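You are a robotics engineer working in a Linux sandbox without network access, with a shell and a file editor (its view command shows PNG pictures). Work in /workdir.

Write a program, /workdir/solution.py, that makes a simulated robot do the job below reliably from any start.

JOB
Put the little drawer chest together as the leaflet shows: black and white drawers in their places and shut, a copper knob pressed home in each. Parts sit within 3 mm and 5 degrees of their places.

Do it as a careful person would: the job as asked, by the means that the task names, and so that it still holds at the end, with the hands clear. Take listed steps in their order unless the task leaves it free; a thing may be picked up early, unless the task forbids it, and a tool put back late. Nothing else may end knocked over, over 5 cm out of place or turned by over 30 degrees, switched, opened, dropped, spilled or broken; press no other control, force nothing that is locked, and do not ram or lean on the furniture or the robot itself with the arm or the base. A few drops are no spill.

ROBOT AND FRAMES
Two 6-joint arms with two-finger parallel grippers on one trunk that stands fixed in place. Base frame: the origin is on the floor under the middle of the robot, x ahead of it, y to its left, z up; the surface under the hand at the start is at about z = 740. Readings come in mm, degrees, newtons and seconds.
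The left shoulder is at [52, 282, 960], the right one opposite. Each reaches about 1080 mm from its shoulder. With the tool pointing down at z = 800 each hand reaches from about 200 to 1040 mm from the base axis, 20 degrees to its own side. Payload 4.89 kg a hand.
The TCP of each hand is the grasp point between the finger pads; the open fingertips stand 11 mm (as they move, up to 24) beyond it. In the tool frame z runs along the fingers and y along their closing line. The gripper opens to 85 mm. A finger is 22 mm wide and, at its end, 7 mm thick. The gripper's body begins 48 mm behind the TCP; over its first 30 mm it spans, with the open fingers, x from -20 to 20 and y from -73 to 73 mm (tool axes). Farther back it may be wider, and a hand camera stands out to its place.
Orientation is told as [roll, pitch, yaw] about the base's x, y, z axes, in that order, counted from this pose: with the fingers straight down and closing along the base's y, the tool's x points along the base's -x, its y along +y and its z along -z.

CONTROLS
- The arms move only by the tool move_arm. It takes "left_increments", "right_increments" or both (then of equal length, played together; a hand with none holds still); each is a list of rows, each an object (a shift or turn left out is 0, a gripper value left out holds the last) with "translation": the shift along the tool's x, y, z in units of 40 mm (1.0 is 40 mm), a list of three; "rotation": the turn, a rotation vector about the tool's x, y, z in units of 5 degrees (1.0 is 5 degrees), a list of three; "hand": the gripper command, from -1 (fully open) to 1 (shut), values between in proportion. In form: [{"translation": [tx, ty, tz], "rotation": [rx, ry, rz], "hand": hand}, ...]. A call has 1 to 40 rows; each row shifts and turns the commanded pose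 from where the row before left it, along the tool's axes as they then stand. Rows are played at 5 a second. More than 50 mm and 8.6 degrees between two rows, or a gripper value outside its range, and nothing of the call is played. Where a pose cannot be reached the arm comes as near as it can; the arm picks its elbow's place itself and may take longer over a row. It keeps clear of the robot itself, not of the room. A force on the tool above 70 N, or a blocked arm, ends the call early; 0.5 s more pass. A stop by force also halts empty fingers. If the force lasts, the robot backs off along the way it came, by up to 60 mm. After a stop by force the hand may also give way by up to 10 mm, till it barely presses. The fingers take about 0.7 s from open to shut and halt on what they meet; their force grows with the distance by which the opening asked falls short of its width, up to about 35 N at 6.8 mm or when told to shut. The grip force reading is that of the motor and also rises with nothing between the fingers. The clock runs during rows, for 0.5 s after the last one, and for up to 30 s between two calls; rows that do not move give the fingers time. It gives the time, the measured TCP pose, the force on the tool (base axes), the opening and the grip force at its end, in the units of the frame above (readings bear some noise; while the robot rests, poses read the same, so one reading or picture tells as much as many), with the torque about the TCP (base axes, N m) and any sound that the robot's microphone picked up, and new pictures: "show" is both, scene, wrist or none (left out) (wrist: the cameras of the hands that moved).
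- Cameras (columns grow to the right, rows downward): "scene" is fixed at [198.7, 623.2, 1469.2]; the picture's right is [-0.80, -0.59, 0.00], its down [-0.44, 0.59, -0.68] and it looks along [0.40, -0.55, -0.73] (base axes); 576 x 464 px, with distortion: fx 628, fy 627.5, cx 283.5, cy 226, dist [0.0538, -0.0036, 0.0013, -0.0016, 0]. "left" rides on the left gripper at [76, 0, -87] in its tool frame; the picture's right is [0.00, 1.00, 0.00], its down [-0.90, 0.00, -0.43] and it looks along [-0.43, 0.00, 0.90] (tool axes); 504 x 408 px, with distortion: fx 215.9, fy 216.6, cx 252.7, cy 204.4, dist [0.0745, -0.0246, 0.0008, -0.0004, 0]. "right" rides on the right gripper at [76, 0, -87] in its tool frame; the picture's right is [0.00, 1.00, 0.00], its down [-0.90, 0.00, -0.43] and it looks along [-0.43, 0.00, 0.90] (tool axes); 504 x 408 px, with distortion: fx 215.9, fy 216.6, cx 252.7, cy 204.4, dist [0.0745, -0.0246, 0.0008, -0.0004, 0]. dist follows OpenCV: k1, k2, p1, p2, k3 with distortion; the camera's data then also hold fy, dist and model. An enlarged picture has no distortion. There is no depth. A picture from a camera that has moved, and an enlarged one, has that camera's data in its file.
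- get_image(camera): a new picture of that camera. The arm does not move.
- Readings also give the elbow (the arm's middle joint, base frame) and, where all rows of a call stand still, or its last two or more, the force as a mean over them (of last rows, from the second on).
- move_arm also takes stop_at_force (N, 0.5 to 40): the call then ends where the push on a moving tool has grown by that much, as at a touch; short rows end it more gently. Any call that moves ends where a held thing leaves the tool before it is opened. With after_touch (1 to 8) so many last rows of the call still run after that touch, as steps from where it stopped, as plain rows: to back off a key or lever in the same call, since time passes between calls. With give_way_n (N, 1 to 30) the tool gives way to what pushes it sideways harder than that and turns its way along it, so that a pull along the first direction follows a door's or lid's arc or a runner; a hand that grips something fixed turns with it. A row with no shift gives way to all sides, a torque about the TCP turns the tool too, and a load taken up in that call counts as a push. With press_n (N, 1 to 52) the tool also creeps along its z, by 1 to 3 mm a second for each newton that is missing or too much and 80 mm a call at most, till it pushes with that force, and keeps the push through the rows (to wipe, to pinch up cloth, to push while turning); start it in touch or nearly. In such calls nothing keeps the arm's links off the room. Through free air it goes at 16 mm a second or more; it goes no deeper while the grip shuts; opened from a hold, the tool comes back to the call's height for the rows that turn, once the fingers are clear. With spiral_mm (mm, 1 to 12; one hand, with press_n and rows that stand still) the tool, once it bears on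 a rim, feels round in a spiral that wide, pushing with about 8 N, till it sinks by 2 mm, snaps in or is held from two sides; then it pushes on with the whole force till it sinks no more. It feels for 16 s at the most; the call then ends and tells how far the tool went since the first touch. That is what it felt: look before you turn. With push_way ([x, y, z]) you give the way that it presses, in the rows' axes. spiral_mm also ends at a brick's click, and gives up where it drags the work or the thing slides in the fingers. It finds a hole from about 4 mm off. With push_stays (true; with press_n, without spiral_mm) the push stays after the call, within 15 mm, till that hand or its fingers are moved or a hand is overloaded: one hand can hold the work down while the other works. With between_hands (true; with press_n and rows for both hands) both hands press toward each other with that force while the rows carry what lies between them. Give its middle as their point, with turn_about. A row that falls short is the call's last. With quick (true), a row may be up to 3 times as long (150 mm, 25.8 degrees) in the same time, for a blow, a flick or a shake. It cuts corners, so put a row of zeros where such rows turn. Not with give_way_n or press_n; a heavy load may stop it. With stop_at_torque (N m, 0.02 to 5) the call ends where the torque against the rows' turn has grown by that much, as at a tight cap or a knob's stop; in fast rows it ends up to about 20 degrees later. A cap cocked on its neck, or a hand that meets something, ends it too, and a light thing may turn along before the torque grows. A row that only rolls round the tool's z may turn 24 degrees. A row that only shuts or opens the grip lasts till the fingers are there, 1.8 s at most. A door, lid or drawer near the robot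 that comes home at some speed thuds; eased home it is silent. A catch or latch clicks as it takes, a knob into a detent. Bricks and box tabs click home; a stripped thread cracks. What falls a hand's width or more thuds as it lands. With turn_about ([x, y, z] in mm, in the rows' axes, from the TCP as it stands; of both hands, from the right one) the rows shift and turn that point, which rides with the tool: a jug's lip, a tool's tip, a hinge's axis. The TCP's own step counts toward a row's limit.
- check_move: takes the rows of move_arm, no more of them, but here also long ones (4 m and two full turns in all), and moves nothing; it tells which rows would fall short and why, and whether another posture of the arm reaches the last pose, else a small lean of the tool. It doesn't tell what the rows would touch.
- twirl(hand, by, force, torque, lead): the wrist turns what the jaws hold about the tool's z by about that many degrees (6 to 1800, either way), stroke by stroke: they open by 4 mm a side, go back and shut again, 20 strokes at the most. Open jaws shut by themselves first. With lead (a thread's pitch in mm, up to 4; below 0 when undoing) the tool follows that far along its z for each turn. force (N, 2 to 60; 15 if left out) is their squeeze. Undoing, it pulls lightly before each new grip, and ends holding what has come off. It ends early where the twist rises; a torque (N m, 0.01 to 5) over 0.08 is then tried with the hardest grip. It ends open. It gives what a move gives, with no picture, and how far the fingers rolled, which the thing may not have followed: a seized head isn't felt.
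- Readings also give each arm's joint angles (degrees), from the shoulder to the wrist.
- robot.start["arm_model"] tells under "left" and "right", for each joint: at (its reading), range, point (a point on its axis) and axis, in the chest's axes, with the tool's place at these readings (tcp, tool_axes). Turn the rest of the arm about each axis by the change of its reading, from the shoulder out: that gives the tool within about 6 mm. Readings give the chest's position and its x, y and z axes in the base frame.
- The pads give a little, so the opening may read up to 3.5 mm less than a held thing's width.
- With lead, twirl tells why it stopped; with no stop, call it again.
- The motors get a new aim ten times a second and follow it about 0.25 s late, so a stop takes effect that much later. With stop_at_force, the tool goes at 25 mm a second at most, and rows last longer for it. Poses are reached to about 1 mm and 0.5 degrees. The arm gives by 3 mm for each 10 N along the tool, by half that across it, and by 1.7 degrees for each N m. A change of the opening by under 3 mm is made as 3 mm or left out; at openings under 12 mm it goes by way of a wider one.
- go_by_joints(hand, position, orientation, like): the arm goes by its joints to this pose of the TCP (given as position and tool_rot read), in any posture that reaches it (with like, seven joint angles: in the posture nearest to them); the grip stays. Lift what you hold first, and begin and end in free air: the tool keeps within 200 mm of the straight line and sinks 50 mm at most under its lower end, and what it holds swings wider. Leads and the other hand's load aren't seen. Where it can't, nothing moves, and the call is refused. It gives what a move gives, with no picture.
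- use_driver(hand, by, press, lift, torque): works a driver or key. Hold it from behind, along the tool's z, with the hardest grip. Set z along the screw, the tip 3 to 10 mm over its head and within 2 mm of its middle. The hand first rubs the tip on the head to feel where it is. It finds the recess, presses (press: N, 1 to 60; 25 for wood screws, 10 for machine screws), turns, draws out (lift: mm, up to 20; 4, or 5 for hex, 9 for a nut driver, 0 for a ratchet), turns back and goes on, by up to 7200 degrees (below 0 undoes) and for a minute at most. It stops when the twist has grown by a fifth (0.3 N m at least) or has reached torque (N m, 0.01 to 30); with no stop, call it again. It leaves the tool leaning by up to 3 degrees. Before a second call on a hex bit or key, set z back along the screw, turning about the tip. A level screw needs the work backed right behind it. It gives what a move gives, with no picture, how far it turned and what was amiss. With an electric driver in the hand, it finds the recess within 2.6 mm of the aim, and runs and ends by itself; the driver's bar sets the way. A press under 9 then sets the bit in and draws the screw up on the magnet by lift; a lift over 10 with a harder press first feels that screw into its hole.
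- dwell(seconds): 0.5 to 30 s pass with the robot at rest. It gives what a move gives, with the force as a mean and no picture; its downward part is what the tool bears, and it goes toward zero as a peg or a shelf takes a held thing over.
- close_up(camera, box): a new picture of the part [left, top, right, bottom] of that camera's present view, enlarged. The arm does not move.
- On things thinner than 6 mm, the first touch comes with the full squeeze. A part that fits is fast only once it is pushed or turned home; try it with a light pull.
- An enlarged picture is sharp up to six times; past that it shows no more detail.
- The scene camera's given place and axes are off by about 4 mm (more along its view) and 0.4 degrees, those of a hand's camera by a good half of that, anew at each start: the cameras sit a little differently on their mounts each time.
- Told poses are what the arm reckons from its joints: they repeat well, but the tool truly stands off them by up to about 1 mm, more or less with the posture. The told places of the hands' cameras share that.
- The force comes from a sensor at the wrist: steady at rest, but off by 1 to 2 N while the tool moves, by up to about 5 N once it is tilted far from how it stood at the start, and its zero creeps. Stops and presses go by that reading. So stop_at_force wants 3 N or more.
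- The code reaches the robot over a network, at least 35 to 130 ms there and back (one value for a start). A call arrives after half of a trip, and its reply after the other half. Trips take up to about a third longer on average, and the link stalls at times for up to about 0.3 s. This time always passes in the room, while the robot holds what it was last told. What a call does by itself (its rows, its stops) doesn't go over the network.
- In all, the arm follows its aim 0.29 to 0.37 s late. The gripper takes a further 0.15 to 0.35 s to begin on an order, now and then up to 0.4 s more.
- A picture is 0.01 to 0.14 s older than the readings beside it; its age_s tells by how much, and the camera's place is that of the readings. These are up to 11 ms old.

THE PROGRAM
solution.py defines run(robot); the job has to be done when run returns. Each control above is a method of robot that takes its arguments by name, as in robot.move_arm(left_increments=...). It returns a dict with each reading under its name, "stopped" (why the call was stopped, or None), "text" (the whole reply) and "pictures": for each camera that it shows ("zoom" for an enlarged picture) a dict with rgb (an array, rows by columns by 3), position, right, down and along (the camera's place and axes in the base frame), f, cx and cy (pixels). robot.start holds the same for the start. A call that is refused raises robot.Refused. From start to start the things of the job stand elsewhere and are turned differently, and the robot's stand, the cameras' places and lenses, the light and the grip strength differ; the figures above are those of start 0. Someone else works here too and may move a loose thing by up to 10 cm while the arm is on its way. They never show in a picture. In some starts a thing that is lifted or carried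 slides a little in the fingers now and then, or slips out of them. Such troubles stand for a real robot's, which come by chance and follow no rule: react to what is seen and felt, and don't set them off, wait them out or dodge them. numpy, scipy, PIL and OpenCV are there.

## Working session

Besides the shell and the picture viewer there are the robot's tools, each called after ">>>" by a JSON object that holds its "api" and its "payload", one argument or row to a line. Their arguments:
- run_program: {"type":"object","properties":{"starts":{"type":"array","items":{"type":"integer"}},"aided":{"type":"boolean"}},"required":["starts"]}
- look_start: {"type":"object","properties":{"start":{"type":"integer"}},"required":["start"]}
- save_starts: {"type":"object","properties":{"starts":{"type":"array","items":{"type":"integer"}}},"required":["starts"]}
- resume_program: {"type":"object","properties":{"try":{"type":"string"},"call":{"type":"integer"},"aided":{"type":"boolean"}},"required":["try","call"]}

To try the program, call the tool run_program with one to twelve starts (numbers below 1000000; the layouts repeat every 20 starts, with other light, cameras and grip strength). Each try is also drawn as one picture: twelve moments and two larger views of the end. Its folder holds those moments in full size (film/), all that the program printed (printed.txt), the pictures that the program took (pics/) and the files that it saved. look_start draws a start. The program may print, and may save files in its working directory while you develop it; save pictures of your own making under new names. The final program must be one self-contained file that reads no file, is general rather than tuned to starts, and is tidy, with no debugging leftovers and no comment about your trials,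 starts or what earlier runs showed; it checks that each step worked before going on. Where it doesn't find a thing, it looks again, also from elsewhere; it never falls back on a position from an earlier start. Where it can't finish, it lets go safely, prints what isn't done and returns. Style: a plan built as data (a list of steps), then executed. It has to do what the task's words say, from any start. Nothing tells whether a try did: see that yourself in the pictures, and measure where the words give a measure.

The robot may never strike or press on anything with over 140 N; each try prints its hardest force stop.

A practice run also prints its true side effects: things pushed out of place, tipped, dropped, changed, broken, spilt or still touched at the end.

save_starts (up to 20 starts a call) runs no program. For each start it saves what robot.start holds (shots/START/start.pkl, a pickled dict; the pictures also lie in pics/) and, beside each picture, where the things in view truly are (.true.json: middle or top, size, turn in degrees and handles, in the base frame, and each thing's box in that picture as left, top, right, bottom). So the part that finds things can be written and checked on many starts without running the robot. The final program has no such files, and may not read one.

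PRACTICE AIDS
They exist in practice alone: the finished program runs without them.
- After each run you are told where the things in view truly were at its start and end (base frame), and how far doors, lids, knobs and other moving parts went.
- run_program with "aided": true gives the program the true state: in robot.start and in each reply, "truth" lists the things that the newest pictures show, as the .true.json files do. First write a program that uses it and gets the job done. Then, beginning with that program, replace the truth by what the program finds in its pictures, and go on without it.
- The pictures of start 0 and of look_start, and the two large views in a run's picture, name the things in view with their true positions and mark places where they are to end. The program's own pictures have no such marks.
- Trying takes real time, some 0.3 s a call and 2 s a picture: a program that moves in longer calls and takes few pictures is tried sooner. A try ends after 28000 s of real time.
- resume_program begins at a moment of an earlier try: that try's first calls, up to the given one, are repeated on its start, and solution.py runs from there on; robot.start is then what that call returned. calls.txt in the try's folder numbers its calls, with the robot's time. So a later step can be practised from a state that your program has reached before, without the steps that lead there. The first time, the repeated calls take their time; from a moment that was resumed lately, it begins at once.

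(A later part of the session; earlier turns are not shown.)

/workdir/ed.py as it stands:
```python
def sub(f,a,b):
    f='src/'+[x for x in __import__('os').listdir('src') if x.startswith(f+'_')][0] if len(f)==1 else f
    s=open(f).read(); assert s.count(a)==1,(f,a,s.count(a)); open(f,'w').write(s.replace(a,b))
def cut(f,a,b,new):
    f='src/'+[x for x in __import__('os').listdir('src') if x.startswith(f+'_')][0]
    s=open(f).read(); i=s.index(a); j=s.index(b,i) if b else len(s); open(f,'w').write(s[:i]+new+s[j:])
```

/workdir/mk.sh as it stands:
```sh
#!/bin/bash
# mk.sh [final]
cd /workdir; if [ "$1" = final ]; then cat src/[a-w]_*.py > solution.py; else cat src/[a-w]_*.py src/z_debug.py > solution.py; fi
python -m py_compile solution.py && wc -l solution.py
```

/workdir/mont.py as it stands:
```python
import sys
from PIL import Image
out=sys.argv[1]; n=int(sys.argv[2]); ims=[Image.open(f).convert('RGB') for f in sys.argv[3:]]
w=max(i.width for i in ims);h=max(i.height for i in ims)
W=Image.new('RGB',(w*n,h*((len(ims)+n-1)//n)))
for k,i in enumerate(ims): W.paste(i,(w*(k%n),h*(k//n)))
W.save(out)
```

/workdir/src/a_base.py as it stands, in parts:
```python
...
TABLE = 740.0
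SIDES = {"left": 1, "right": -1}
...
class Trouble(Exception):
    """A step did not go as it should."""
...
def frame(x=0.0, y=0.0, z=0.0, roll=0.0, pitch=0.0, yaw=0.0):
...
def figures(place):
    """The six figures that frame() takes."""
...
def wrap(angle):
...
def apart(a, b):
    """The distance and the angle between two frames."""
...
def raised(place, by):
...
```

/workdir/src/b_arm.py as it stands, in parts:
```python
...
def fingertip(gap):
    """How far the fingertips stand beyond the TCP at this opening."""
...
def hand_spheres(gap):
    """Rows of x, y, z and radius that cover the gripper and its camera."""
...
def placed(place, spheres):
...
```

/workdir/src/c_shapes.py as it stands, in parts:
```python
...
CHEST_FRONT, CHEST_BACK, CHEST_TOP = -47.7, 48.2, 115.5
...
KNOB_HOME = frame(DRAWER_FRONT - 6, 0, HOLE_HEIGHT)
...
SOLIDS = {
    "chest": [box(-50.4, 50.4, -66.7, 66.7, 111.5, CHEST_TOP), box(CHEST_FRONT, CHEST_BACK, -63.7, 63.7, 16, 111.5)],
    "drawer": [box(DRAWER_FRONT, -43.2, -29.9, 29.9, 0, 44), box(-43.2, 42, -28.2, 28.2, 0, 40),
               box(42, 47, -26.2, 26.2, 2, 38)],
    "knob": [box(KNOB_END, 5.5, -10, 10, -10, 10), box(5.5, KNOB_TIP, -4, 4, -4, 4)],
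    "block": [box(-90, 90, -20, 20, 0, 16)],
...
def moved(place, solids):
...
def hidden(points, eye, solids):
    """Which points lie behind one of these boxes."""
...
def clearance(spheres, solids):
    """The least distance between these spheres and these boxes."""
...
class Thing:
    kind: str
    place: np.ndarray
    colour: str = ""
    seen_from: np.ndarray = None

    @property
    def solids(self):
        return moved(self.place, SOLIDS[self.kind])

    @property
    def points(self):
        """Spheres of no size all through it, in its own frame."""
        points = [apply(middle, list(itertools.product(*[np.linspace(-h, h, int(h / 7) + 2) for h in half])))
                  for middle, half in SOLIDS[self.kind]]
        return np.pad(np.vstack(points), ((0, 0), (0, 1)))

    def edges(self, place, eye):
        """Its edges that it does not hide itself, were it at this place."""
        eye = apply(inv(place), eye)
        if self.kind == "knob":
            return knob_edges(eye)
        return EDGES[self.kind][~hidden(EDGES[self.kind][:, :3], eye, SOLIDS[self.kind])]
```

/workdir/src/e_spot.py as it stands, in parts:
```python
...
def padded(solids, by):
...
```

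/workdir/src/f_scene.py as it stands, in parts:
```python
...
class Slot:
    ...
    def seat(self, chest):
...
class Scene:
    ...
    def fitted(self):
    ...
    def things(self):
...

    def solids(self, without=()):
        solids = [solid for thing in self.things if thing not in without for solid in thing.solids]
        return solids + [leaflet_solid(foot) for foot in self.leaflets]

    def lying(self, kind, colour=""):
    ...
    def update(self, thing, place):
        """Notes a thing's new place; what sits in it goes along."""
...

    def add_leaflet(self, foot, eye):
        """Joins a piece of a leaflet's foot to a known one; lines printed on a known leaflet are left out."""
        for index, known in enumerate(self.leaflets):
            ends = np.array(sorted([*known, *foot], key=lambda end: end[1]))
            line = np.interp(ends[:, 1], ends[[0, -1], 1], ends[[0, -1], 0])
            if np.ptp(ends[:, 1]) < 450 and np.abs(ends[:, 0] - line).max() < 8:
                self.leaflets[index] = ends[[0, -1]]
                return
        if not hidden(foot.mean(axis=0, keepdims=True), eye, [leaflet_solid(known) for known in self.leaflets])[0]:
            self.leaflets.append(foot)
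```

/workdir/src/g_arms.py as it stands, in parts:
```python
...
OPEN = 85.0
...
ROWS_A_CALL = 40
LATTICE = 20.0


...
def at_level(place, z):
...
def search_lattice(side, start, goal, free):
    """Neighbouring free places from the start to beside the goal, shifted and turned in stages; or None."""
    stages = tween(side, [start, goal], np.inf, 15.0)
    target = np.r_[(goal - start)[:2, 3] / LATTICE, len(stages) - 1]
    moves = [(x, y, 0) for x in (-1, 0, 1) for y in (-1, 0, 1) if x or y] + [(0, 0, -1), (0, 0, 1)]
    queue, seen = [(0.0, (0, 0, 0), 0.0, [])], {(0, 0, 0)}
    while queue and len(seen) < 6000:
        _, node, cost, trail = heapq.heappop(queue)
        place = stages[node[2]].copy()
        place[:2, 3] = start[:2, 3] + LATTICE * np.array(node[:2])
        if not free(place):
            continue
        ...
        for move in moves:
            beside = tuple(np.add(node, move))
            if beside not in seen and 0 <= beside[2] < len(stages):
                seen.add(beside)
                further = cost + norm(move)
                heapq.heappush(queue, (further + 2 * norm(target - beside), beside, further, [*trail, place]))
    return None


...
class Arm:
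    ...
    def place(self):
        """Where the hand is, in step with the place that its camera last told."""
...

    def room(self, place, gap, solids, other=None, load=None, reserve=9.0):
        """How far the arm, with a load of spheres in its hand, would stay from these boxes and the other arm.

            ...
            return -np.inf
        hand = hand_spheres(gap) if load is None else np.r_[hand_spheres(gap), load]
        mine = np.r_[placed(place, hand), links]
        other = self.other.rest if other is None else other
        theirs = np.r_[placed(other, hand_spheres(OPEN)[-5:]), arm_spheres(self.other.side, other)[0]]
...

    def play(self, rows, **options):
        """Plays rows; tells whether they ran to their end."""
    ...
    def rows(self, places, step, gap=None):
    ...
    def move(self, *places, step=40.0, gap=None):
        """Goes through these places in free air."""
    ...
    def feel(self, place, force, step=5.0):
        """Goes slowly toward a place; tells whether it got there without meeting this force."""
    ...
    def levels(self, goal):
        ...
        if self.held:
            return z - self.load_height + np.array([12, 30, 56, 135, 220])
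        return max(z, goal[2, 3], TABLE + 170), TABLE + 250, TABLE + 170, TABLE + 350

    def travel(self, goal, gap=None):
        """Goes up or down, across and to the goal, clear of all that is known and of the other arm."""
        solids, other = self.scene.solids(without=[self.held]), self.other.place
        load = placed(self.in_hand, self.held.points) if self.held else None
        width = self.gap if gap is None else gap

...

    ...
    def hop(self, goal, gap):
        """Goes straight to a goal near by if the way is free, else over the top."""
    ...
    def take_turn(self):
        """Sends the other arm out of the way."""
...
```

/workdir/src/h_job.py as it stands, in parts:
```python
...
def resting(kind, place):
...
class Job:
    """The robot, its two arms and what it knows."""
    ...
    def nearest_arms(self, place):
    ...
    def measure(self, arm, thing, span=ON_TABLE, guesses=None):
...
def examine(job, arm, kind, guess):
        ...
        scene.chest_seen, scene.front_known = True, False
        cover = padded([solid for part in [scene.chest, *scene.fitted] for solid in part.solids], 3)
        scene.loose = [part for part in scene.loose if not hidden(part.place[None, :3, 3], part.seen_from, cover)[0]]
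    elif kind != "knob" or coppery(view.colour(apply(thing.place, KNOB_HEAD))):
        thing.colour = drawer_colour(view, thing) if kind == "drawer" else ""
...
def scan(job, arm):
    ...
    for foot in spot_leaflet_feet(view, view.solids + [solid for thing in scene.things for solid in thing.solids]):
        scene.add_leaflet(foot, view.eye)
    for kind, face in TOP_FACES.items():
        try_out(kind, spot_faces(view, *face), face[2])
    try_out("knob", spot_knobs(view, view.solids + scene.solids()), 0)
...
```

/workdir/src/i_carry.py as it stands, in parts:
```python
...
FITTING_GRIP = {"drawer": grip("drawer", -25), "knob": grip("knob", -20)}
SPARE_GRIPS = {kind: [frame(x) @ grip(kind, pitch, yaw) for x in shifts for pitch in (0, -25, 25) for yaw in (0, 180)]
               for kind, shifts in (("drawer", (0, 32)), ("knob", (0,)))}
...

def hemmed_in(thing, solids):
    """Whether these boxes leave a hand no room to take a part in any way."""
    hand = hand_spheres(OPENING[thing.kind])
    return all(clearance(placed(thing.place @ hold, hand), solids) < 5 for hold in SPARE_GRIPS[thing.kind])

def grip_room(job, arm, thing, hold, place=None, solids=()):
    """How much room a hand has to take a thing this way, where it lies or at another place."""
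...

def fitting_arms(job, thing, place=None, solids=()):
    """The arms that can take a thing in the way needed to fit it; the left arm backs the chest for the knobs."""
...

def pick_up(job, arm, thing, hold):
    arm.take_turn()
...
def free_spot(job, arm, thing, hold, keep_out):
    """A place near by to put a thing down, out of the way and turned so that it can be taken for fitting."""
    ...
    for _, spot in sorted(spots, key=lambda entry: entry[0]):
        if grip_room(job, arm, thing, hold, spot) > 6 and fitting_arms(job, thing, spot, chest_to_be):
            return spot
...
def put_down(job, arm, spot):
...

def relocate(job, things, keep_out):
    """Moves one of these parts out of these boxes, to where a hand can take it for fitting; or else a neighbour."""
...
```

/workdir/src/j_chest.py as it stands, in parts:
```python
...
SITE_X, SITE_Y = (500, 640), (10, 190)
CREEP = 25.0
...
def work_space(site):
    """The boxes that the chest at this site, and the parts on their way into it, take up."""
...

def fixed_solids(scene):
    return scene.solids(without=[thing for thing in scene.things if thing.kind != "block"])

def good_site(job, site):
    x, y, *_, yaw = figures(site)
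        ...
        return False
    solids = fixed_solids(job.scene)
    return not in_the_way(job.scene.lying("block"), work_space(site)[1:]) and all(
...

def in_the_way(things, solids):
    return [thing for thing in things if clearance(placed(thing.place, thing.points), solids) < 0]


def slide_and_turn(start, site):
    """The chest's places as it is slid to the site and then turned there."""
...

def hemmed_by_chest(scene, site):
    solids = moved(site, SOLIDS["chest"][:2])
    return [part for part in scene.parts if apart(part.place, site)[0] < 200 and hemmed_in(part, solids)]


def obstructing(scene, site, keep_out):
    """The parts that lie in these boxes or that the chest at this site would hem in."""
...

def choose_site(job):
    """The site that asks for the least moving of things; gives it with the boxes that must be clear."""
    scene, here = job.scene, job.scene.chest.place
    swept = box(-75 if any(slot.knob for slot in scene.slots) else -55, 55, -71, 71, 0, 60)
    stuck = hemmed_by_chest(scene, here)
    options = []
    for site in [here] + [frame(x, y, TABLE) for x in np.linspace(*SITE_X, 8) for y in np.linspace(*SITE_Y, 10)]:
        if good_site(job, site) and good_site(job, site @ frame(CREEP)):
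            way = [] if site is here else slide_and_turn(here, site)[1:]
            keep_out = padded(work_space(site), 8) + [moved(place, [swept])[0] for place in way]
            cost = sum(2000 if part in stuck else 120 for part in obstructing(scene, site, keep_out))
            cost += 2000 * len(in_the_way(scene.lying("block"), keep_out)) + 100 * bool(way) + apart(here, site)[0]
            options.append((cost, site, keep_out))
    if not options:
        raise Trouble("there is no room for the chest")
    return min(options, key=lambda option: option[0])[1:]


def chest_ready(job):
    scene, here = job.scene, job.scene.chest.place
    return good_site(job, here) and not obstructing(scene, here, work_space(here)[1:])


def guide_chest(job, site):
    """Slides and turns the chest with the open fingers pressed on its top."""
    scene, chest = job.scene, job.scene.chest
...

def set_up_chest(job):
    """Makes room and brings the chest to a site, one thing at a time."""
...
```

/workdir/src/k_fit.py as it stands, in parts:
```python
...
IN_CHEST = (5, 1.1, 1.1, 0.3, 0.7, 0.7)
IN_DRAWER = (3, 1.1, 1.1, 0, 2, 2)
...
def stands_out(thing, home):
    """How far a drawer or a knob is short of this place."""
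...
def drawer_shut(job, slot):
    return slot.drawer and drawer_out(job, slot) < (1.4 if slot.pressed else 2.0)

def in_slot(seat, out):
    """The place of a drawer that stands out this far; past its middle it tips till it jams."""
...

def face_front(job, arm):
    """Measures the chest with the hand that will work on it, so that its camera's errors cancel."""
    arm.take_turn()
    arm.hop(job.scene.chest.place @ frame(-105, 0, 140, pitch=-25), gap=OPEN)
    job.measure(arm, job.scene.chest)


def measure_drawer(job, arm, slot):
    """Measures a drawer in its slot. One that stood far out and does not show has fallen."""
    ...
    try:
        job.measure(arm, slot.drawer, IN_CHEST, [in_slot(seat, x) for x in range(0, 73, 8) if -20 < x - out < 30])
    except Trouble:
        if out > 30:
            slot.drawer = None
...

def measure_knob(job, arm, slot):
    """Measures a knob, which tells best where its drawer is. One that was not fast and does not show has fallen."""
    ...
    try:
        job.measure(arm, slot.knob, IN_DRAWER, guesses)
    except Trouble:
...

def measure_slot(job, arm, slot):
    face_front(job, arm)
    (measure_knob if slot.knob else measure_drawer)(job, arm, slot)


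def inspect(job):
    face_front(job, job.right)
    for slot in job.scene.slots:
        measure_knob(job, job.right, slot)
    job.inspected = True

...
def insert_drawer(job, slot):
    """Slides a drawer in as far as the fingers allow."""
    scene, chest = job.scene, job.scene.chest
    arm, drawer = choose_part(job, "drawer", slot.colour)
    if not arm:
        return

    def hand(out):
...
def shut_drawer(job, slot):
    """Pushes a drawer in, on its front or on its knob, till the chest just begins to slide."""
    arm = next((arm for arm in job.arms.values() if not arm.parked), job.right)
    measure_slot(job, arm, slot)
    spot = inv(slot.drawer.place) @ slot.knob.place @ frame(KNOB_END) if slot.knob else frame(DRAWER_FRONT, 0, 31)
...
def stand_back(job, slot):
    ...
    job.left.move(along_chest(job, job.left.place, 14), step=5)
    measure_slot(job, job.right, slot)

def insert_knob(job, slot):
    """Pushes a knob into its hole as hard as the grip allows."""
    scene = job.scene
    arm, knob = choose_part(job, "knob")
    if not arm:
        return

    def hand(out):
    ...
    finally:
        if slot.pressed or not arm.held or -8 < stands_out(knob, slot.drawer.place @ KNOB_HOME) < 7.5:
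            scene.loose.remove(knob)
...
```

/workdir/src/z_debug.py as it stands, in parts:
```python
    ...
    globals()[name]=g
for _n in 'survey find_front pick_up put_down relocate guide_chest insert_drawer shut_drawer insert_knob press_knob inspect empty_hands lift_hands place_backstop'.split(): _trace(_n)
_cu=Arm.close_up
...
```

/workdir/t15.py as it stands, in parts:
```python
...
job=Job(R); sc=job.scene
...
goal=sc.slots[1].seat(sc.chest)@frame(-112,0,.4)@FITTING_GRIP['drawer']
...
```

View /workdir/v/m.png

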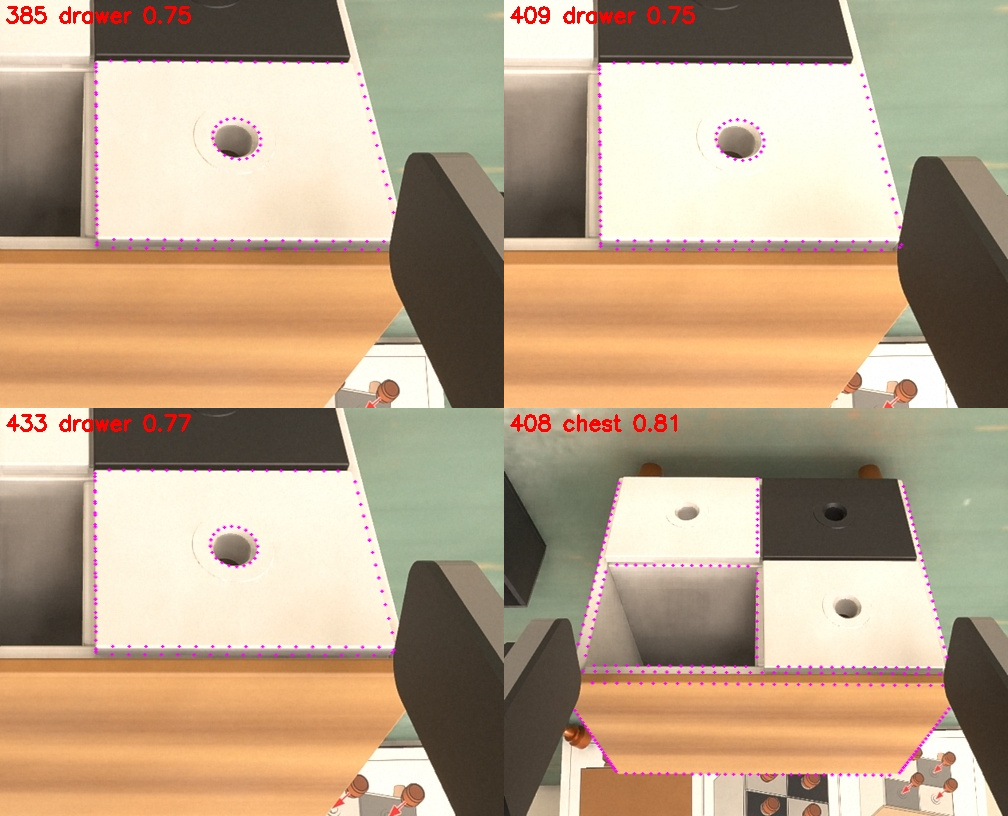

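```bash
cd /workdir && cp -r src src_034 && grep -h "HELD" runs/03[134]_start*/log.txt | grep -o "fit [a-z]* HELD.* d \[[^]]*\]" | sed 's/\[ */[/g' | awk '{s=$0; sub(/.* d \[/,"",s); split(s,a," "); if (a[3]+0<-2.5 || a[4]+0>4 || a[4]+0<-4) print $2, $4, s}'; cat > /tmp/e4.py <<'EOF'
from ed import *
# scene
sub('f','''    def solids(self, without=()):''','''    def assembly(self, site=None):
        """The boxes of the chest and of what sits in it, as they are or as they would be at a site."""
        solids = [solid for thing in [self.chest, *self.fitted] for solid in thing.solids]
        return solids if site is None else moved(site @ inv(self.chest.place), solids)

    def solids(self, without=()):''')
sub('f','''    def add_leaflet(self''','''    def forget_false_parts(self):
        """What seemed to lie behind the chest or a leaflet was a fitted part or a printed one."""
        cover = padded(self.solids(without=self.loose), 3)
        self.loose = [thing for thing in self.loose if not hidden(thing.place[None, :3, 3], thing.seen_from, cover)[0]]

    def add_leaflet(self''')
sub('h','''        cover = padded([solid for part in [scene.chest, *scene.fitted] for solid in part.solids], 3)
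        scene.loose = [part for part in scene.loose if not hidden(part.place[None, :3, 3], part.seen_from, cover)[0]]
''','''        scene.forget_false_parts()
''')
sub('h','''        scene.add_leaflet(foot, view.eye)
''','''        scene.add_leaflet(foot, view.eye)
    scene.forget_false_parts()
''')
# carrying
sub('g','LATTICE = 20.0\n','LATTICE, DETOUR = 20.0, 400.0\nMOST_SLIDE = {"drawer": 22.0, "knob": 10.0}\n')
sub('g','''            beside = tuple(np.add(node, move))
            if beside not in seen and 0 <= beside[2] < len(stages):
                seen.add(beside)
                further = cost + norm(move)
                heapq.heappush(queue, (further + 2 * norm(target - beside), beside, further, [*trail, place]))
''','''            beside, further = tuple(np.add(node, move)), cost + norm(move)
            detour = LATTICE * (norm(beside[:2]) + norm(target[:2] - beside[:2]) - norm(target[:2]))
            if beside not in seen and 0 <= beside[2] < len(stages) and detour < DETOUR:
                seen.add(beside)
                heapq.heappush(queue, (further + 2 * norm(target - beside), beside, further, [*trail, place]))
''')
sub('g','''            return z - self.load_height + np.array([12, 30, 56, 135, 220])
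''','''            over_things = np.array([20, 44, CHEST_TOP, 180]) + MOST_SLIDE[self.held.kind]
            return z - self.load_height + 12 + np.r_[0, over_things]
''')
sub('g','''    def room(self, place''','''    @property
    def load(self):
        """Spheres for what is held, in the hand's frame: as it sits, and as it would hang if it slid down."""
        slides = (0, MOST_SLIDE[self.held.kind]) if self.held else ()
        return [placed(self.in_hand @ frame(z=-slide), self.held.points) for slide in slides]

    def room(self, place''')
sub('g','other=None, load=None, reserve','other=None, load=(), reserve')
sub('g','''        hand = hand_spheres(gap) if load is None else np.r_[hand_spheres(gap), load]
        mine = np.r_[placed(place, hand), links]
''','''        mine = np.r_[placed(place, np.vstack([hand_spheres(gap), *load])), links]
''')
sub('g','''        solids, other = self.scene.solids(without=[self.held]), self.other.place
        load = placed(self.in_hand, self.held.points) if self.held else None
''','''        solids, other, load = self.scene.solids(without=[self.held]), self.other.place, self.load
''')
cut('i','def fitting_arms(','def pick_up(','''def ready_to_fit(job, thing, place=None, solids=()):
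    """Whether the right hand, which fits all the parts, can take a thing in the way needed for that."""
    return grip_room(job, job.right, thing, FITTING_GRIP[thing.kind], place, solids) > 4


''')
sub('i','and fitting_arms(job, thing, spot, chest_to_be)','and ready_to_fit(job, thing, spot, chest_to_be)')
cut('i','def relocate(',None,'''def slide_and_turn(start, goal):
    """A thing's places on the table as it is slid to the goal and then turned there."""
    (x, y, z, _, _, yaw), goal = figures(start), figures(goal)
    shifts = np.linspace([x, y], goal[:2], int(norm(goal[:2] - [x, y]) / 25) + 2)
    turns = yaw + np.linspace(0, wrap(goal[5] - yaw), int(abs(wrap(goal[5] - yaw)) / 10) + 2)
    return [frame(*shift, z, yaw=yaw) for shift in shifts] + [frame(*goal[:2], z, yaw=turn) for turn in turns[1:]]


def slide(job, thing, goal):
    """Guides a thing over the table with the fingertips pressed on its top."""
    top, gap, force, yaw_step = SLIDING[thing.kind]
    solids = job.scene.solids(without=[thing])
    for arm, yaw in itertools.product(job.nearest_arms(thing.place), range(0, 360, yaw_step)):
        hold = frame(*top, yaw=yaw) @ frame(z=fingertip(gap))
        if all(arm.room(place @ hold, gap, solids) > 1.5 for place in slide_and_turn(thing.place, goal)):
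            break
    else:
        raise Trouble(f"no hand can move the {thing.kind}")
    arm.take_turn()
    arm.travel(raised(thing.place @ hold, 90), gap)
    job.measure(arm, thing)
    arm.move(raised(thing.place @ hold, 25), step=20)
    job.measure(arm, thing)
    if arm.feel(raised(thing.place @ hold, -6), force=4, step=3):
        raise Trouble(f"the fingers did not meet the {thing.kind}'s top")
    touch = arm.place[2, 3]
    arm.play([{}] * 6, press_n=force)
    path = [at_level(place @ hold, arm.place[2, 3]) for place in slide_and_turn(thing.place, goal)[1:]]
    arm.play([step for step in arm.rows(path, step=7) if norm(list(step.values())) > 1e-3], press_n=force)
    job.scene.update(thing, resting(thing.kind, arm.place @ inv(hold)))
    arm.play(arm.rows([at_level(arm.place, touch + 15)], step=4))
    arm.move(raised(arm.place, 75))
    job.measure(arm, thing)


def draw_out(job, thing):
    """Slides a part that no hand can take a little way toward the open."""
    solids = job.scene.solids(without=[thing])
    goals = [frame(*14 * frame(yaw=way)[:3, 0]) @ thing.place for way in range(0, 360, 15)]
    slide(job, thing, max(goals, key=lambda goal: clearance(placed(goal, thing.points), solids)))


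def relocate(job, things, keep_out):
    """Moves one of these parts out of these boxes, to where it can be taken for fitting; or else a neighbour."""
    neighbours = [other for other in job.scene.parts if other not in things
                  and any(clearance(placed(other.place, other.points), thing.solids) < 35 for thing in things)]
    for thing in things + neighbours:
        ways = [(grip_room(job, arm, thing, hold), arm, hold)
                for hold in SPARE_GRIPS[thing.kind] for arm in job.nearest_arms(thing.place)]
        for room, arm, hold in sorted(ways, key=lambda way: -min(way[0], 8)):
            spot = free_spot(job, arm, thing, hold, keep_out) if room > 1.5 else None
            if spot is not None:
                pick_up(job, arm, thing, hold)
                return put_down(job, arm, spot)
    return draw_out(job, things[0])


def choose_part(job, kind, colour=""):
    """The handiest part of this kind that is ready to be fitted. Where none is, moves one and gives None."""
    chest = job.scene.chest.place
    parts = sorted(job.scene.lying(kind, colour), key=lambda part: apart(part.place, chest @ frame(-120))[0])
    ready = next((part for part in parts if ready_to_fit(job, part)), None)
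    if not ready:
        relocate(job, parts, work_space(chest))
    return ready


''')
sub('i','''(0,))}


def hemmed_in''','''(0,))}
SLIDING = {"chest": ((0, 0, CHEST_TOP), OPEN, 13, 180), "drawer": ((-45, 0, 44), 0, 6, 45), "knob": ((-7.5, 0, 10), 0, 6, 45)}


def hemmed_in''')
cut('j','def slide_and_turn(','def hemmed_by_chest','')
cut('j','def hemmed_by_chest(','def obstructing','''def hemmed_by_chest(scene, site):
    solids = scene.assembly(site)
    return [part for part in scene.parts if apart(part.place, site)[0] < 200 and hemmed_in(part, solids)]


''')
cut('j','def choose_site(','def chest_ready','''def choose_site(job):
    """The site that asks for the least moving of things; gives it with the boxes that must be clear.

    Parts that the chest hems in cannot be moved first, so it should neither stay by them nor shove them along.
    """
    scene, here = job.scene, job.scene.chest.place
    stuck = hemmed_by_chest(scene, here)
    options = []
    for site in [here] + [frame(x, y, TABLE) for x in np.linspace(*SITE_X, 8) for y in np.linspace(*SITE_Y, 10)]:
        if good_site(job, site) and good_site(job, site @ frame(CREEP)):
            way = [] if site is here else slide_and_turn(here, site)[1:]
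            swept = [moved(place, SOLIDS["chest"])[1] for place in way]
            keep_out = padded(work_space(site) + swept, 8)
            cost = apart(here, site)[0] + 100 * bool(way) + 120 * len(obstructing(scene, site, keep_out))
            cost += 1000 * len(in_the_way(stuck, padded(swept, -3)))
            cost += 2000 * len(set(stuck) & set(hemmed_by_chest(scene, site)))
            cost += 4000 * len(in_the_way(scene.lying("block"), keep_out))
            options.append((cost, site, keep_out))
    if not options:
        raise Trouble("there is no room for the chest")
    return min(options, key=lambda option: option[0])[1:]


''')
cut('j','def guide_chest(','def set_up_chest','')
sub('j','''        guide_chest(job, site)
''','''        slide(job, job.scene.chest, site)
        job.scene.front_known = False
''')
# fitting with the right hand only
sub('k','(1.4 if slot.pressed else 2.0)','(1.4 if slot.pressed else 4.0)')
sub('k','''def face_front(job, arm):
    """Measures the chest with the hand that will work on it, so that its camera's errors cancel."""
    arm.take_turn()
    arm.hop(job.scene.chest.place @ frame(-105, 0, 140, pitch=-25), gap=OPEN)
    job.measure(arm, job.scene.chest)
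''','''def face_front(job):
    """Measures the chest with the hand that works on it, so that its camera's errors cancel."""
    job.right.take_turn()
    job.right.hop(job.scene.chest.place @ frame(-105, 0, 140, pitch=-25), gap=OPEN)
    job.measure(job.right, job.scene.chest)
''')
sub('k','def measure_drawer(job, arm, slot):','def measure_drawer(job, slot):')
sub('k','''    try:
        job.measure(arm, slot.drawer, IN_CHEST, [in_slot(seat, x) for x in range(0, 73, 8) if -20 < x - out < 30])
''','''    guesses = [in_slot(seat, x) for x in range(0, 73, 8) if -20 < x - out < 30]
    try:
        job.measure(job.right, slot.drawer, IN_CHEST, guesses)
''')
sub('k','def measure_knob(job, arm, slot):','def measure_knob(job, slot):')
sub('k','job.measure(arm, slot.knob, IN_DRAWER','job.measure(job.right, slot.knob, IN_DRAWER')
sub('k','''def measure_slot(job, arm, slot):
    face_front(job, arm)
    (measure_knob if slot.knob else measure_drawer)(job, arm, slot)
''','''def measure_slot(job, slot):
    face_front(job)
    (measure_knob if slot.knob else measure_drawer)(job, slot)
''')
sub('k','''    face_front(job, job.right)
    for slot in job.scene.slots:
        measure_knob(job, job.right, slot)
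''','''    face_front(job)
    for slot in job.scene.slots:
        measure_knob(job, slot)
''')
sub('k','''    scene, chest = job.scene, job.scene.chest
    arm, drawer = choose_part(job, "drawer", slot.colour)
    if not arm:
        return
''','''    arm, scene, chest = job.right, job.scene, job.scene.chest
    drawer = choose_part(job, "drawer", slot.colour)
    if not drawer:
        return
''')
sub('k','''    face_front(job, arm)
    pick_up''','''    face_front(job)
    pick_up''')
sub('k','''    arm = next((arm for arm in job.arms.values() if not arm.parked), job.right)
''','''    arm = job.right
''')
sub('k','''    scene = job.scene
    arm, knob = choose_part(job, "knob")
    if not arm:
        return
''','''    arm, scene = job.right, job.scene
    knob = choose_part(job, "knob")
    if not knob:
        return
''')
sub('k','stands_out(knob, slot.drawer.place @ KNOB_HOME) < 7.5','stands_out(knob, slot.seat(scene.chest) @ KNOB_HOME) < 7.5')
s=open('src/k_fit.py').read().replace('measure_slot(job, arm, slot)','measure_slot(job, slot)').replace('measure_slot(job, job.right, slot)','measure_slot(job, slot)'); open('src/k_fit.py','w').write(s)
sub('z','relocate guide_chest','relocate slide')
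EOF
PYTHONPATH=. python /tmp/e4.py; awk 'length>120{print FILENAME": "FNR": "length}' src/[a-w]_*.py; grep -n "fitting_arms\|guide_chest\|slide_and_turn" src/*.py; ./mk.sh; python t15.py | head -3
```

```text
knob 0.64 0.9 -0.2 -1.4 -4.1  0.3]
drawer 0.67 -0.9  0.1 -2.9  2.7  0.2]
knob 0.68 -0.2 -0.  -4.5  4.3  0. ]
drawer 0.67 -0.8 -0.1 -2.8  2.5 -0.2]
knob 0.66 -0.3  0.   0.2  5.1 -0.1]
drawer 0.73 -0.8 -0.  -3.   2.6 -0.1]
drawer 0.75 -0.    0.2 -20.4  -0.3   0.1]
drawer 0.86 1.9  -0.  -12.2   0.1  -0.4]
knob 0.64 1.1 -0.3 -1.8 -5.3  0.4]
knob 0.83 -0.3 -0.  -0.2  4.8  0. ]
drawer 0.74 -0.5 -0.  -2.6  2.1 -0.1]
drawer 0.77 -1.1 -0.  -3.9  3.6 -0.1]
drawer 0.70 -1.3   0.  -11.9  -0.1   0.2]
drawer 0.82 0.   -0.1 -20.2  -0.9   0.2]
drawer 0.84 -1.4  0.1 -4.5  4.  -0. ]
knob 0.33 -0.3  1.3 -2.4 12.3 -0.3]
knob 0.33 -0.3  1.3 -2.3 12.  -0.2]
drawer 0.71 5.3  -0.3 -13.   -0.1  -0.3]
drawer 0.76 -1.3  -0.1 -12.1  -0.1  -0.2]
knob 0.75 -1.7 -0.1 -0.4 12.6 -0.3]
drawer 0.67 -2.2   0.3 -10.3  -0.5   0.1]
knob 0.39 -0.2 -0.   1.3 -4.4 -0.1]
drawer 0.77 -0.4  -0.2 -11.4  -0.2  -0. ]
drawer 0.83 -5.8   0.1 -12.6  -0.2   0.3]
drawer 0.80 -3.2  -0.1 -11.9   0.   -0.2]
drawer 0.78 -6.3  -0.  -11.3  -0.2   0.1]
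knob 0.68 0.6  0.   0.  -4.2 -0.1]
src/i_carry.py: 16: 126
src/i_carry.py:107:def slide_and_turn(start, goal):
src/i_carry.py:121:        if all(arm.room(place @ hold, gap, solids) > 1.5 for place in slide_and_turn(thing.place, goal)):
src/i_carry.py:134:    path = [at_level(place @ hold, arm.place[2, 3]) for place in slide_and_turn(thing.place, goal)[1:]]
src/j_chest.py:57:            way = [] if site is here else slide_and_turn(here, site)[1:]
1626 solution.py
  move [[581.0, 252.0, 850.0, -12.0], [621.0, 172.0, 850.0, -12.0], [621.0, 12.0, 850.0, -12.0], [601.0, -8.0, 850.0, -12.0], [581.0, -28.0, 850.0, -12.0], [521.0, -48.0, 850.0, -12.0], [401.0, -8.0, 850.0, -12.0], [381.0, 12.0, 850.0, -12.0], [384.0, 62.0, 850.0, -2.0], [384.0, 62.0, 793.0, -2.0]]
7.026486396789551
350 [-189, -156, -126, -97, -69, -42]
```

```bash
cd /workdir && cat > /tmp/e5.py <<'EOF'
from ed import *
sub('i','''SLIDING = {"chest": ((0, 0, CHEST_TOP), OPEN, 13, 180), "drawer": ((-45, 0, 44), 0, 6, 45), "knob": ((-7.5, 0, 10), 0, 6, 45)}
''','''SLIDING = {"chest": ((0, 0, CHEST_TOP), OPEN, 13, 180),
           "drawer": ((-45, 0, 44), 0, 6, 45),
           "knob": ((-7.5, 0, 10), 0, 6, 45)}
''')
cut('j','def fixed_solids','def good_site','')
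sub('j','fixed_solids(job.scene)','job.scene.fixtures')
sub('f','''    def assembly(self''','''    @property
    def fixtures(self):
        """The boxes of what has to stay where it is."""
        return self.solids(without=[thing for thing in self.things if thing.kind != "block"])

    def assembly(self''')
cut('i','def relocate(','        ways = [','''def relocate(job, things, keep_out):
    """Moves one of these parts out of these boxes, to where it can be taken for fitting; or else makes room for it."""
    first = things[0]
    neighbours = [] if hemmed_in(first, job.scene.fixtures) else in_the_way(job.scene.parts, padded(first.solids, 45))
    for thing in dict.fromkeys(things + neighbours):
''')
sub('i','return draw_out(job, things[0])','return draw_out(job, first)')
cut('j','def in_the_way','def hemmed_by_chest','')
sub('i','def hemmed_in(','''def in_the_way(things, solids):
    return [thing for thing in things if clearance(placed(thing.place, thing.points), solids) < 0]


def hemmed_in(''')
EOF
PYTHONPATH=. python /tmp/e5.py; ./mk.sh; cat exp.sh; cat /tmp/head.py; sed -n '378,381p' runs/034_start49/calls.txt; sed -n '644,647p' runs/034_start48/calls.txt
```

```text
1629 solution.py
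#!/bin/bash
# exp.sh file : solution.py = library + experiment
cd /workdir; cat src/[a-w]_*.py $1 > solution.py; python -m py_compile solution.py
np.set_printoptions(precision=1,suppress=True,linewidth=200)
class X:
    def __init__(s,robot):
        s.robot=robot
        pics={k:robot.get_image(camera=k)['pictures'][k] for k in SIDES}
        robot.start['pictures']=pics
        s.job=Job(robot); s.R=s.job.right; s.L=s.job.left
    def show(s,tag,extra=''):
        r=s.job.link.reading
        print(tag,'R',np.array(r['right_position']),np.array(r['right_tool_rot']),'F',np.array(r['right_ft_force']),'L',np.array(r['left_position']),np.array(r['left_ft_force']),s.R.heard,extra)
    def truth(s):
        r=s.robot.get_image(camera='right')
        return [(t['name'][:3],t['centre']) for t in r['truth'] if t['name'].startswith(('chest','copper','black','white')) and t['centre'][2]>770 and (abs(t['centre'][1]-s.R.place[1,3])<15 and abs(t['centre'][2]+15-s.R.place[2,3])<20 or t['name'][1]=='h' and t['name'][0]=='c')]
    def knob(s,rel=FITTING_GRIP['knob'],span=(3,2,3,0,6,3)):
        th=Thing('knob',s.R.place@inv(rel)); v=s.R.look_at(th)
        p,m=v.fit(th.edges,th.place,span,v.solids)
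        return f"knob {figures(p)[[0,1,2,4,5]]} inhand {figures(inv(th.place)@p)[[0,2,4,5]]} {m:.2f}"
    def way(s,v=(1,0,0)): return (HAND_TO_TOOL@s.R.place[:3,:3].T@np.array(v,float))
    def shift(s,arm,*v,step=3): arm.move(frame(*v)@arm.place,step=step)
    def press(s,f,rows=None): s.R.play(rows or [{}]*10,press_n=f,push_way=s.way().tolist())
378 650.1 s move_arm
379 651.8 s move_arm
380 657.5 s move_arm
381 660.7 s move_arm
644 1223.2 s move_arm
645 1225.1 s move_arm
646 1231.5 s move_arm
647 1234.8 s move_arm
```

```bash
cd /workdir && cat src/z_debug.py > /tmp/x6.py && cat >> /tmp/x6.py <<'EOF'

_ji2=Job.__init__
def ji2(self,robot):
    robot.start['pictures']={k:robot.get_image(camera=k)['pictures'][k] for k in SIDES}
    _ji2(self,robot)
    sc=self.scene; sc.chest.place=frame(600,100,740)
    for i,s in enumerate(sc.slots):
        s.drawer=Thing('drawer',s.seat(sc.chest),s.colour)
        if i<3: s.knob=Thing('knob',s.drawer.place@KNOB_HOME); s.pressed=True
Job.__init__=ji2
MAX_TROUBLES=6
EOF
./exp.sh /tmp/x6.py
```

```text
(no output)
```

>>> {"api": "resume_program", "payload": {
  "try": "034_start49",
  "call": 380
}}

```text
start 49: the program ran to its end; ended at 839 s after 95 calls; force stops 0; side effects: none; picture: runs/035_start49/film.png
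truly, at the start (base frame, mm): chest frame middle [688.0, 121.0, 798.0], turned 91.0 degrees; black mini drawer middle [472.0, 312.0, 762.0], turned -74.0 degrees; white mini drawer middle [462.0, 158.0, 762.0], turned -72.0 degrees; white mini drawer middle [592.0, -152.0, 762.0], turned -89.0 degrees; black mini drawer middle [466.0, -164.0, 762.0], turned -84.0 degrees; copper knob middle [552.0, 29.0, 750.0], turned -58.0 degrees; copper knob middle [751.0, -62.0, 750.0], turned -38.0 degrees; copper knob middle [639.0, -22.0, 750.0], turned -174.0 degrees; copper knob middle [466.0, -52.0, 750.0], turned 107.0 degrees; knob block middle [690.0, -200.0, 748.0], turned -90.0 degrees; steel ball middle [702.0, -501.0, 762.0], turned 90.0 degrees; steel ball middle [748.0, -501.0, 762.0], turned 90.0 degrees
truly, at the end (base frame, mm): chest frame middle [642.0, 35.0, 798.0], turned -91.0 degrees; black mini drawer middle [637.0, 66.0, 782.0], turned -91.0 degrees; white mini drawer middle [637.0, 3.0, 782.0], turned -91.0 degrees; white mini drawer middle [638.0, 65.0, 828.0], turned -91.0 degrees; black mini drawer middle [637.0, 4.0, 828.0], turned -91.0 degrees; copper knob middle [584.0, 66.0, 781.0], turned 100.0 degrees; copper knob middle [584.0, 5.0, 827.0], turned -91.0 degrees; copper knob middle [584.0, 4.0, 781.0], turned 62.0 degrees; copper knob middle [585.0, 66.0, 827.0], turned 91.0 degrees; ball cage middle [560.0, -560.0, 752.0], turned -80.0 degrees
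The chest is put together.
```

>>> {"api": "resume_program", "payload": {
  "try": "034_start48",
  "call": 646
}}

```text
start 48: the program ran to its end; ended at 1536 s after 169 calls; force stops 0; side effects: dc block was pushed out of place; picture: runs/036_start48/film.png
truly, at the start (base frame, mm): chest frame middle [530.0, 92.0, 798.0], turned 121.0 degrees; black mini drawer middle [717.0, 373.0, 762.0], turned -67.0 degrees; white mini drawer middle [601.0, 250.0, 762.0], turned -102.0 degrees; white mini drawer middle [675.0, -2.0, 762.0], turned -90.0 degrees; black mini drawer middle [610.0, -103.0, 762.0], turned -131.0 degrees; copper knob middle [784.0, 202.0, 750.0], turned -157.0 degrees; copper knob middle [657.0, 108.0, 750.0], turned 13.0 degrees; copper knob middle [778.0, 14.0, 750.0], turned -153.0 degrees; copper knob middle [624.0, -264.0, 750.0], turned 139.0 degrees; knob block middle [740.0, -150.0, 748.0], turned -90.0 degrees; steel ball middle [752.0, -451.0, 762.0], turned 90.0 degrees; ball cage middle [610.0, -510.0, 752.0], turned -80.0 degrees
truly, at the end (base frame, mm): chest frame middle [542.0, 90.0, 798.0], turned -92.0 degrees; black mini drawer middle [539.0, 121.0, 782.0], turned -92.0 degrees; white mini drawer middle [536.0, 59.0, 782.0], turned -92.0 degrees; white mini drawer middle [539.0, 121.0, 828.0], turned -92.0 degrees; black mini drawer middle [536.0, 58.0, 828.0], turned -92.0 degrees; copper knob middle [486.0, 123.0, 827.0], turned 89.0 degrees; copper knob middle [483.0, 61.0, 781.0], turned 89.0 degrees; copper knob middle [484.0, 60.0, 827.0], turned -91.0 degrees; copper knob middle [486.0, 123.0, 781.0], turned -149.0 degrees; ball cage middle [610.0, -510.0, 752.0], turned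 -80.0 degrees
The chest is put together.
```

```bash
cd /workdir && grep -v "HELD\|fit chest" runs/036_start48/log.txt | sed 's/  */ /g' | cut -c1-150 | sed -n '8,60p'; grep -v "fit \|   mv" runs/035_start49/log.txt | cut -c1-140
```

```text
[23] fit block 0.93 [ 702.4 -270. 739.1 -0. 0. -52.8] d 
[29] scene [('knob', '', [827.0, -104.0, -156.0]), ('block', '', [702.0, -270.0, -53.0]), ('chest', '', [540.0, 87.0, -2.0]), ('drawer', 'black', [536
[29] find_front t 1282.7
[32] insert_knob top right t 1294.0
[32] relocate t 1294.0
[32] slide knob[ 827. -104.] [ 812.8 -104.2 750. 0. -0. -155.7] t 1294.0
[37] fit knob 0.78 [ 825.5 -102. 749.2 -0. -0. -155.5] d [ 0.3 -2.5 -0.8 -0. 0.2] 
[39] fit knob 0.79 [ 825.8 -102. 749.5 0. 0. -155.5] d [-0.3 0.1 -0.5 0. -0. ] 
[40] mv r {'stop_at_force': 4} [833. -99.5 782.6] [ 0.1 0. -20.3] F [-0.9 -0.1 0.4] T [ 1. -11. 0.] gap 0.0 ["stopped in row 11 (right hand): the forc
[41] mv r {'press_n': 6} [833.1 -99.7 782.5] [ 0.1 0. -20.3] F [-2.2 -0.3 5.5] T [-3. -9. -1.] gap 0.0 []
[42] mv r {'press_n': 6} [ 820.6 -100.5 783.7] [ 0.1 -0.4 -20.4] F [2.4 0.1 6.1] T [ 7. -15. -1.] gap 0.0 []
[45] fit knob 0.75 [ 825.7 -100.4 749.6 -0. -0. -150.3] d [-11.8 1.8 -0.4 -0. 5.1] 
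[45] state [(-0.0, -0.0, 1), (-0.0, -0.0, 1), (-0.0, -0.0, 1), (-0.0, None, 0)]
[45] insert_knob top right t 1321.5
[45] relocate t 1321.5
[45] slide knob[ 826. -100.] [ 811.7 -100.4 749.6 -0. -0. -150.3] t 1321.5
[47] fit knob 0.78 [ 825.7 -100.4 749.5 0. -0. -150.3] d [ 0. 0.1 -0.5 -0. -0. ] 
[49] fit knob 0.78 [ 825.6 -100.2 750. 0. -0. -150.5] d [-0. -0.3 -0. -0. -0.2] 
[50] mv r {'stop_at_force': 4} [832.2 -96.7 783.2] [ 0.2 0.2 -15.4] F [0. 0. 0.] T [ 3. -5. -1.] gap 0.0 ["stopped in row 11 (right hand): the force o
[51] mv r {'press_n': 6} [832.4 -97.1 783.1] [ 0.2 0.2 -15.4] F [-2.4 -0.8 5.1] T [ 3. -12. -1.] gap 0.0 []
[52] mv r {'press_n': 6} [820.5 -96.8 784. ] [ 0.1 -0.7 -15.4] F [2.9 0.5 6.2] T [ 7. -18. -2.] gap 0.0 []
[55] fit knob 0.76 [ 824.7 -98.4 749.2 0. -0. -148.6] d [-10. 3.5 -0.8 -0. 1.8] 
[55] state [(-0.0, -0.0, 1), (-0.0, -0.0, 1), (-0.0, -0.0, 1), (-0.0, None, 0)]
[55] insert_knob top right t 1336.4
[55] relocate t 1336.4
[55] slide knob[825. -98.] [ 810.7 -98.4 749.2 0. -0. -148.6] t 1336.4
[57] fit knob 0.78 [ 825. -98.6 749.2 -0. -0. -148.6] d [-0.1 0.4 -0.8 -0. 0. ] 
[59] fit knob 0.77 [ 824.8 -98.6 749.7 0. -0. -148.7] d [ 0.1 -0.2 -0.3 -0. -0.2] 
[60] mv r {'stop_at_force': 4} [831.4 -95. 782.7] [ -0.5 0.1 -13.7] F [-0.5 0.1 -0.2] T [ 3. -10. -2.] gap 0.0 ["stopped in row 12 (right hand): the f
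[61] mv r {'press_n': 6} [831.4 -95. 782.6] [ -0.5 0. -13.7] F [-2.4 -0.4 5.7] T [ 1. -10. -1.] gap 0.0 []
[62] mv r {'press_n': 6} [819. -94. 784.1] [ 0.4 -0.4 -13.7] F [2.4 0.3 5.1] T [ 13. -16. -2.] gap 0.0 []
[65] fit knob 0.74 [ 823.1 -95.3 749.5 0. -0. -144.8] d [-10.2 3.1 -0.5 -0. 3.9] 
[65] state [(-0.0, -0.0, 1), (-0.0, -0.0, 1), (-0.0, -0.0, 1), (-0.0, None, 0)]
[65] insert_knob top right t 1351.6
[65] relocate t 1351.6
[65] slide knob[823. -95.] [ 809.1 -95.3 749.5 0. -0. -144.8] t 1351.6
[67] fit knob 0.78 [ 823.2 -95.2 749.4 -0. -0. -144.8] d [-0.1 -0. -0.6 -0. -0. ] 
[69] fit knob 0.78 [ 823.5 -95. 749.9 0. -0. -145. ] d [-0.3 0. -0.1 -0. -0.1] 
[70] mv r {'stop_at_force': 4} [829.9 -90.8 782.8] [ 0. 0.1 -9.8] F [-1.3 -0.2 0.6] T [ 4. -17. -1.] gap 0.0 ["stopped in row 12 (right hand): the for
[71] mv r {'press_n': 6} [829.9 -90.8 782.8] [ 0. 0.1 -9.8] F [-2.5 -0.3 5.7] T [ -2. -10. 0.] gap 0.0 []
[72] mv r {'press_n': 6} [817.2 -89.9 785.5] [ 0.3 -0.5 -9.7] F [3.7 3.1 7.1] T [ 9. -13. -3.] gap 0.0 []
[75] fit knob 0.75 [ 822.6 -92.8 749.5 0. -0. -138.6] d [-9.6 5.4 -0.5 -0. 6. ] 
[75] state [(-0.0, -0.0, 1), (-0.0, -0.0, 1), (-0.0, -0.0, 1), (-0.0, None, 0)]
[75] insert_knob top right t 1366.7
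[75] relocate t 1366.7
[75] slide knob[823. -93.] [ 808.6 -92.8 749.5 0. -0. -138.6] t 1366.7
[77] fit knob 0.83 [ 822.6 -92.4 748.9 0. -0. -138.7] d [-0.2 -0.3 -1.1 -0. -0.1] 
[79] fit knob 0.81 [ 822.6 -92. 750.1 0. -0. -138.9] d [-0.3 -0.3 0.1 -0. -0.2] 
[80] mv r {'stop_at_force': 4} [828.4 -88.2 782.7] [ -0.1 0. -48.7] F [-0.5 0.4 0.3] T [ 0. -10. -2.] gap 0.0 ["stopped in row 11 (right hand): the fo
[81] mv r {'press_n': 6} [828.4 -88.2 782.7] [ 0. 0. -48.7] F [-1.5 -0.6 5.7] T [ 2. 1. -2.] gap 0.0 []
[82] mv r {'press_n': 6} [814.8 -87.9 783.1] [ 0.3 -0.1 -48.7] F [1.4 1.2 5. ] T [ 8. -14. -1.] gap 0.0 []
[85] fit knob 0.36 [ 822.1 -91.1 751.2 0. 0. -135.5] d [-9.9 7.5 1.2 0. 3.2] 
[85] state [(-0.0, -0.0, 1), (-0.0, -0.0, 1), (-0.0, -0.0, 1), (-0.0, None, 0)]
[4] survey t 660.4
[25]   scene [('knob', '', [594.0, 146.0, -67.0]), ('block', '', [691.0, -200.0, 90.0]), ('chest', '', [656.0, 131.0, -1.0]), ('drawer', 'bl
[25] find_front t 702.8
[28] slide chest[656. 131.] [640.  30. 740.   0.   0.   0.] t 713.9
[38] find_front t 732.6
[41] insert_knob top right t 744.9
[45] pick_up right knob[594. 146.] [-16.    0.   18.7   0.  -20.    0. ] t 747.7
[57] place_backstop top right t 770.0
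[85]   state [(-0.0, -0.0, 1), (-0.0, -0.0, 1), (-0.0, -0.0, 1), (-0.5, -0.0, 1)]
[85] inspect t 825.8
[92]   state [(0.6, -0.0, 1), (0.1, -0.0, 1), (-0.8, -0.0, 1), (-0.3, -0.0, 1)]
[93] PRINT The chest is put together.
[93] END real 158
```

```bash
cd /workdir && grep -v "HELD\|fit chest\|state\|insert_knob\|relocate" runs/036_start48/log.txt | sed 's/  */ /g' | cut -c1-130 | sed -n '44,70p'; python mont.py v/m.png 3 runs/036_start48/f0039_knob.jpg runs/036_start48/f0045_knob.jpg runs/036_start48/f0085_knob.jpg
```

```text
[82] mv r {'press_n': 6} [814.8 -87.9 783.1] [ 0.3 -0.1 -48.7] F [1.4 1.2 5. ] T [ 8. -14. -1.] gap 0.0 []
[85] fit knob 0.36 [ 822.1 -91.1 751.2 0. 0. -135.5] d [-9.9 7.5 1.2 0. 3.2] 
[85] slide knob[822. -91.] [ 808.1 -91.1 751.2 0. 0. -135.5] t 1382.9
[87] fit knob 0.81 [ 819.1 -88.3 749. -0. -0. -135.1] d [ 0.2 -4.1 -1. -0. 0.3] 
[89] fit knob 0.81 [ 819.2 -88. 749.7 -0. -0. -135.5] d [-0.3 -0.1 -0.3 -0. -0.4] 
[90] mv r {'stop_at_force': 4} [824.8 -83.5 782.6] [ 0. -0.1 -45.4] F [-0.2 -0.4 0.1] T [ 9. -6. -2.] gap 0.0 ["stopped in row 11 
[91] mv r {'press_n': 6} [824.8 -83.5 782.6] [ 0.1 -0.1 -45.4] F [-1.9 -0.9 5.5] T [ 5. -4. -1.] gap 0.0 []
[92] mv r {'press_n': 6} [815. -85.3 783.7] [ 0.5 -0.2 -45.4] F [1.6 1.6 6.9] T [ 16. -14. -1.] gap 0.0 []
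[95] fit knob 0.82 [ 817. -85.4 749.1 0. -0. -130.7] d [-8.1 1.6 -0.9 -0. 4.7] 
[95] pick_up right knob[817. -85.] [ 2.9 -0. 18.8 0. -25. 180. ] t 1397.9
[99] fit knob 0.86 [ 817.3 -86.5 748.7 0. -0. -131. ] d [ 0.7 0.9 -1.3 -0. -0.2] 
[101] mv r {'stop_at_force': 7} [815. -87.6 767.6] [ -0.1 -25.2 49.2] F [-0.3 -0.5 1.2] T [ 3. 0. -2.] gap 28.8 []
[102] fit knob 0.81 [ 817.3 -86.2 748.8 0. -0. -131.2] d [-0.3 -0.2 -1.2 -0. -0.2] 
[105] put_down right [705. -61.4 750. 0. 0. 0. ] t 1415.7
[109] mv r {'stop_at_force': 4} [705.9 -61. 767.8] [ 0. -25.6 -179.1] F [ 0.2 -0.1 2.6] T [3. 8. 1.] gap 19.6 []
[113] fit knob 0.85 [704.7 -60.4 749. 0. -0. 1.3] d [-0.5 0.3 -1. -0. 1.4] 
[118] fit drawer 0.84 [535.1 57.8 805.8 -0.2 0.2 -1.8] d 
[118] pick_up right knob[705. -60.] [-16. 0. 18.7 0. -20. 0. ] t 1441.6
[122] fit knob 0.78 [703.4 -61.4 748.9 0. -0. 1.1] d [-1.4 -1. -1.1 -0. -0.2] 
[124] mv r {'stop_at_force': 7} [688.1 -62.3 767.9] [ -0.2 -20.1 1.2] F [-1. -0.2 0.7] T [ 3. -12. -1.] gap 28.8 []
[125] fit knob 0.85 [703.2 -61. 749. 0. 0. 1.3] d [-0.1 0.4 -1. 0. 0.2] 
[130] place_backstop top right t 1465.7
[135] mv l {'stop_at_force': 7} [614.3 53.5 842.9] [ 0. 14.8 -1.9] F [-0.5 0.5 -0.7] T [-6. -4. 3.] gap 40.0 []
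[145] mv r {'stop_at_force': 5} [460.8 60.2 845.9] [ 0.4 -20.6 -1.7] F [-1.9 -0.2 -0.3] T [ 6. -21. -3.] gap 19.6 ["stopped in row
[146] mv r {'press_n': 14} [466.3 60.3 845.6] [ 0.1 -20.3 -1.4] F [-12. 0. -0.7] T [-2. -6. -5.] gap 19.6 []
[147] mv r {'press_n': 23} [471.8 60.4 846. ] [ 0.1 -19.9 -1.3] F [-22.1 0.1 2.7] T [ 4. 7. -3.] gap 19.6 []
[148] mv r {'press_n': 29} [478.4 60.3 845.2] [ 0. -19.6 -1.3] F [-27.5 0.3 1.9] T [ -2. 19. -10.] gap 19.6 ['heard: snap']
```

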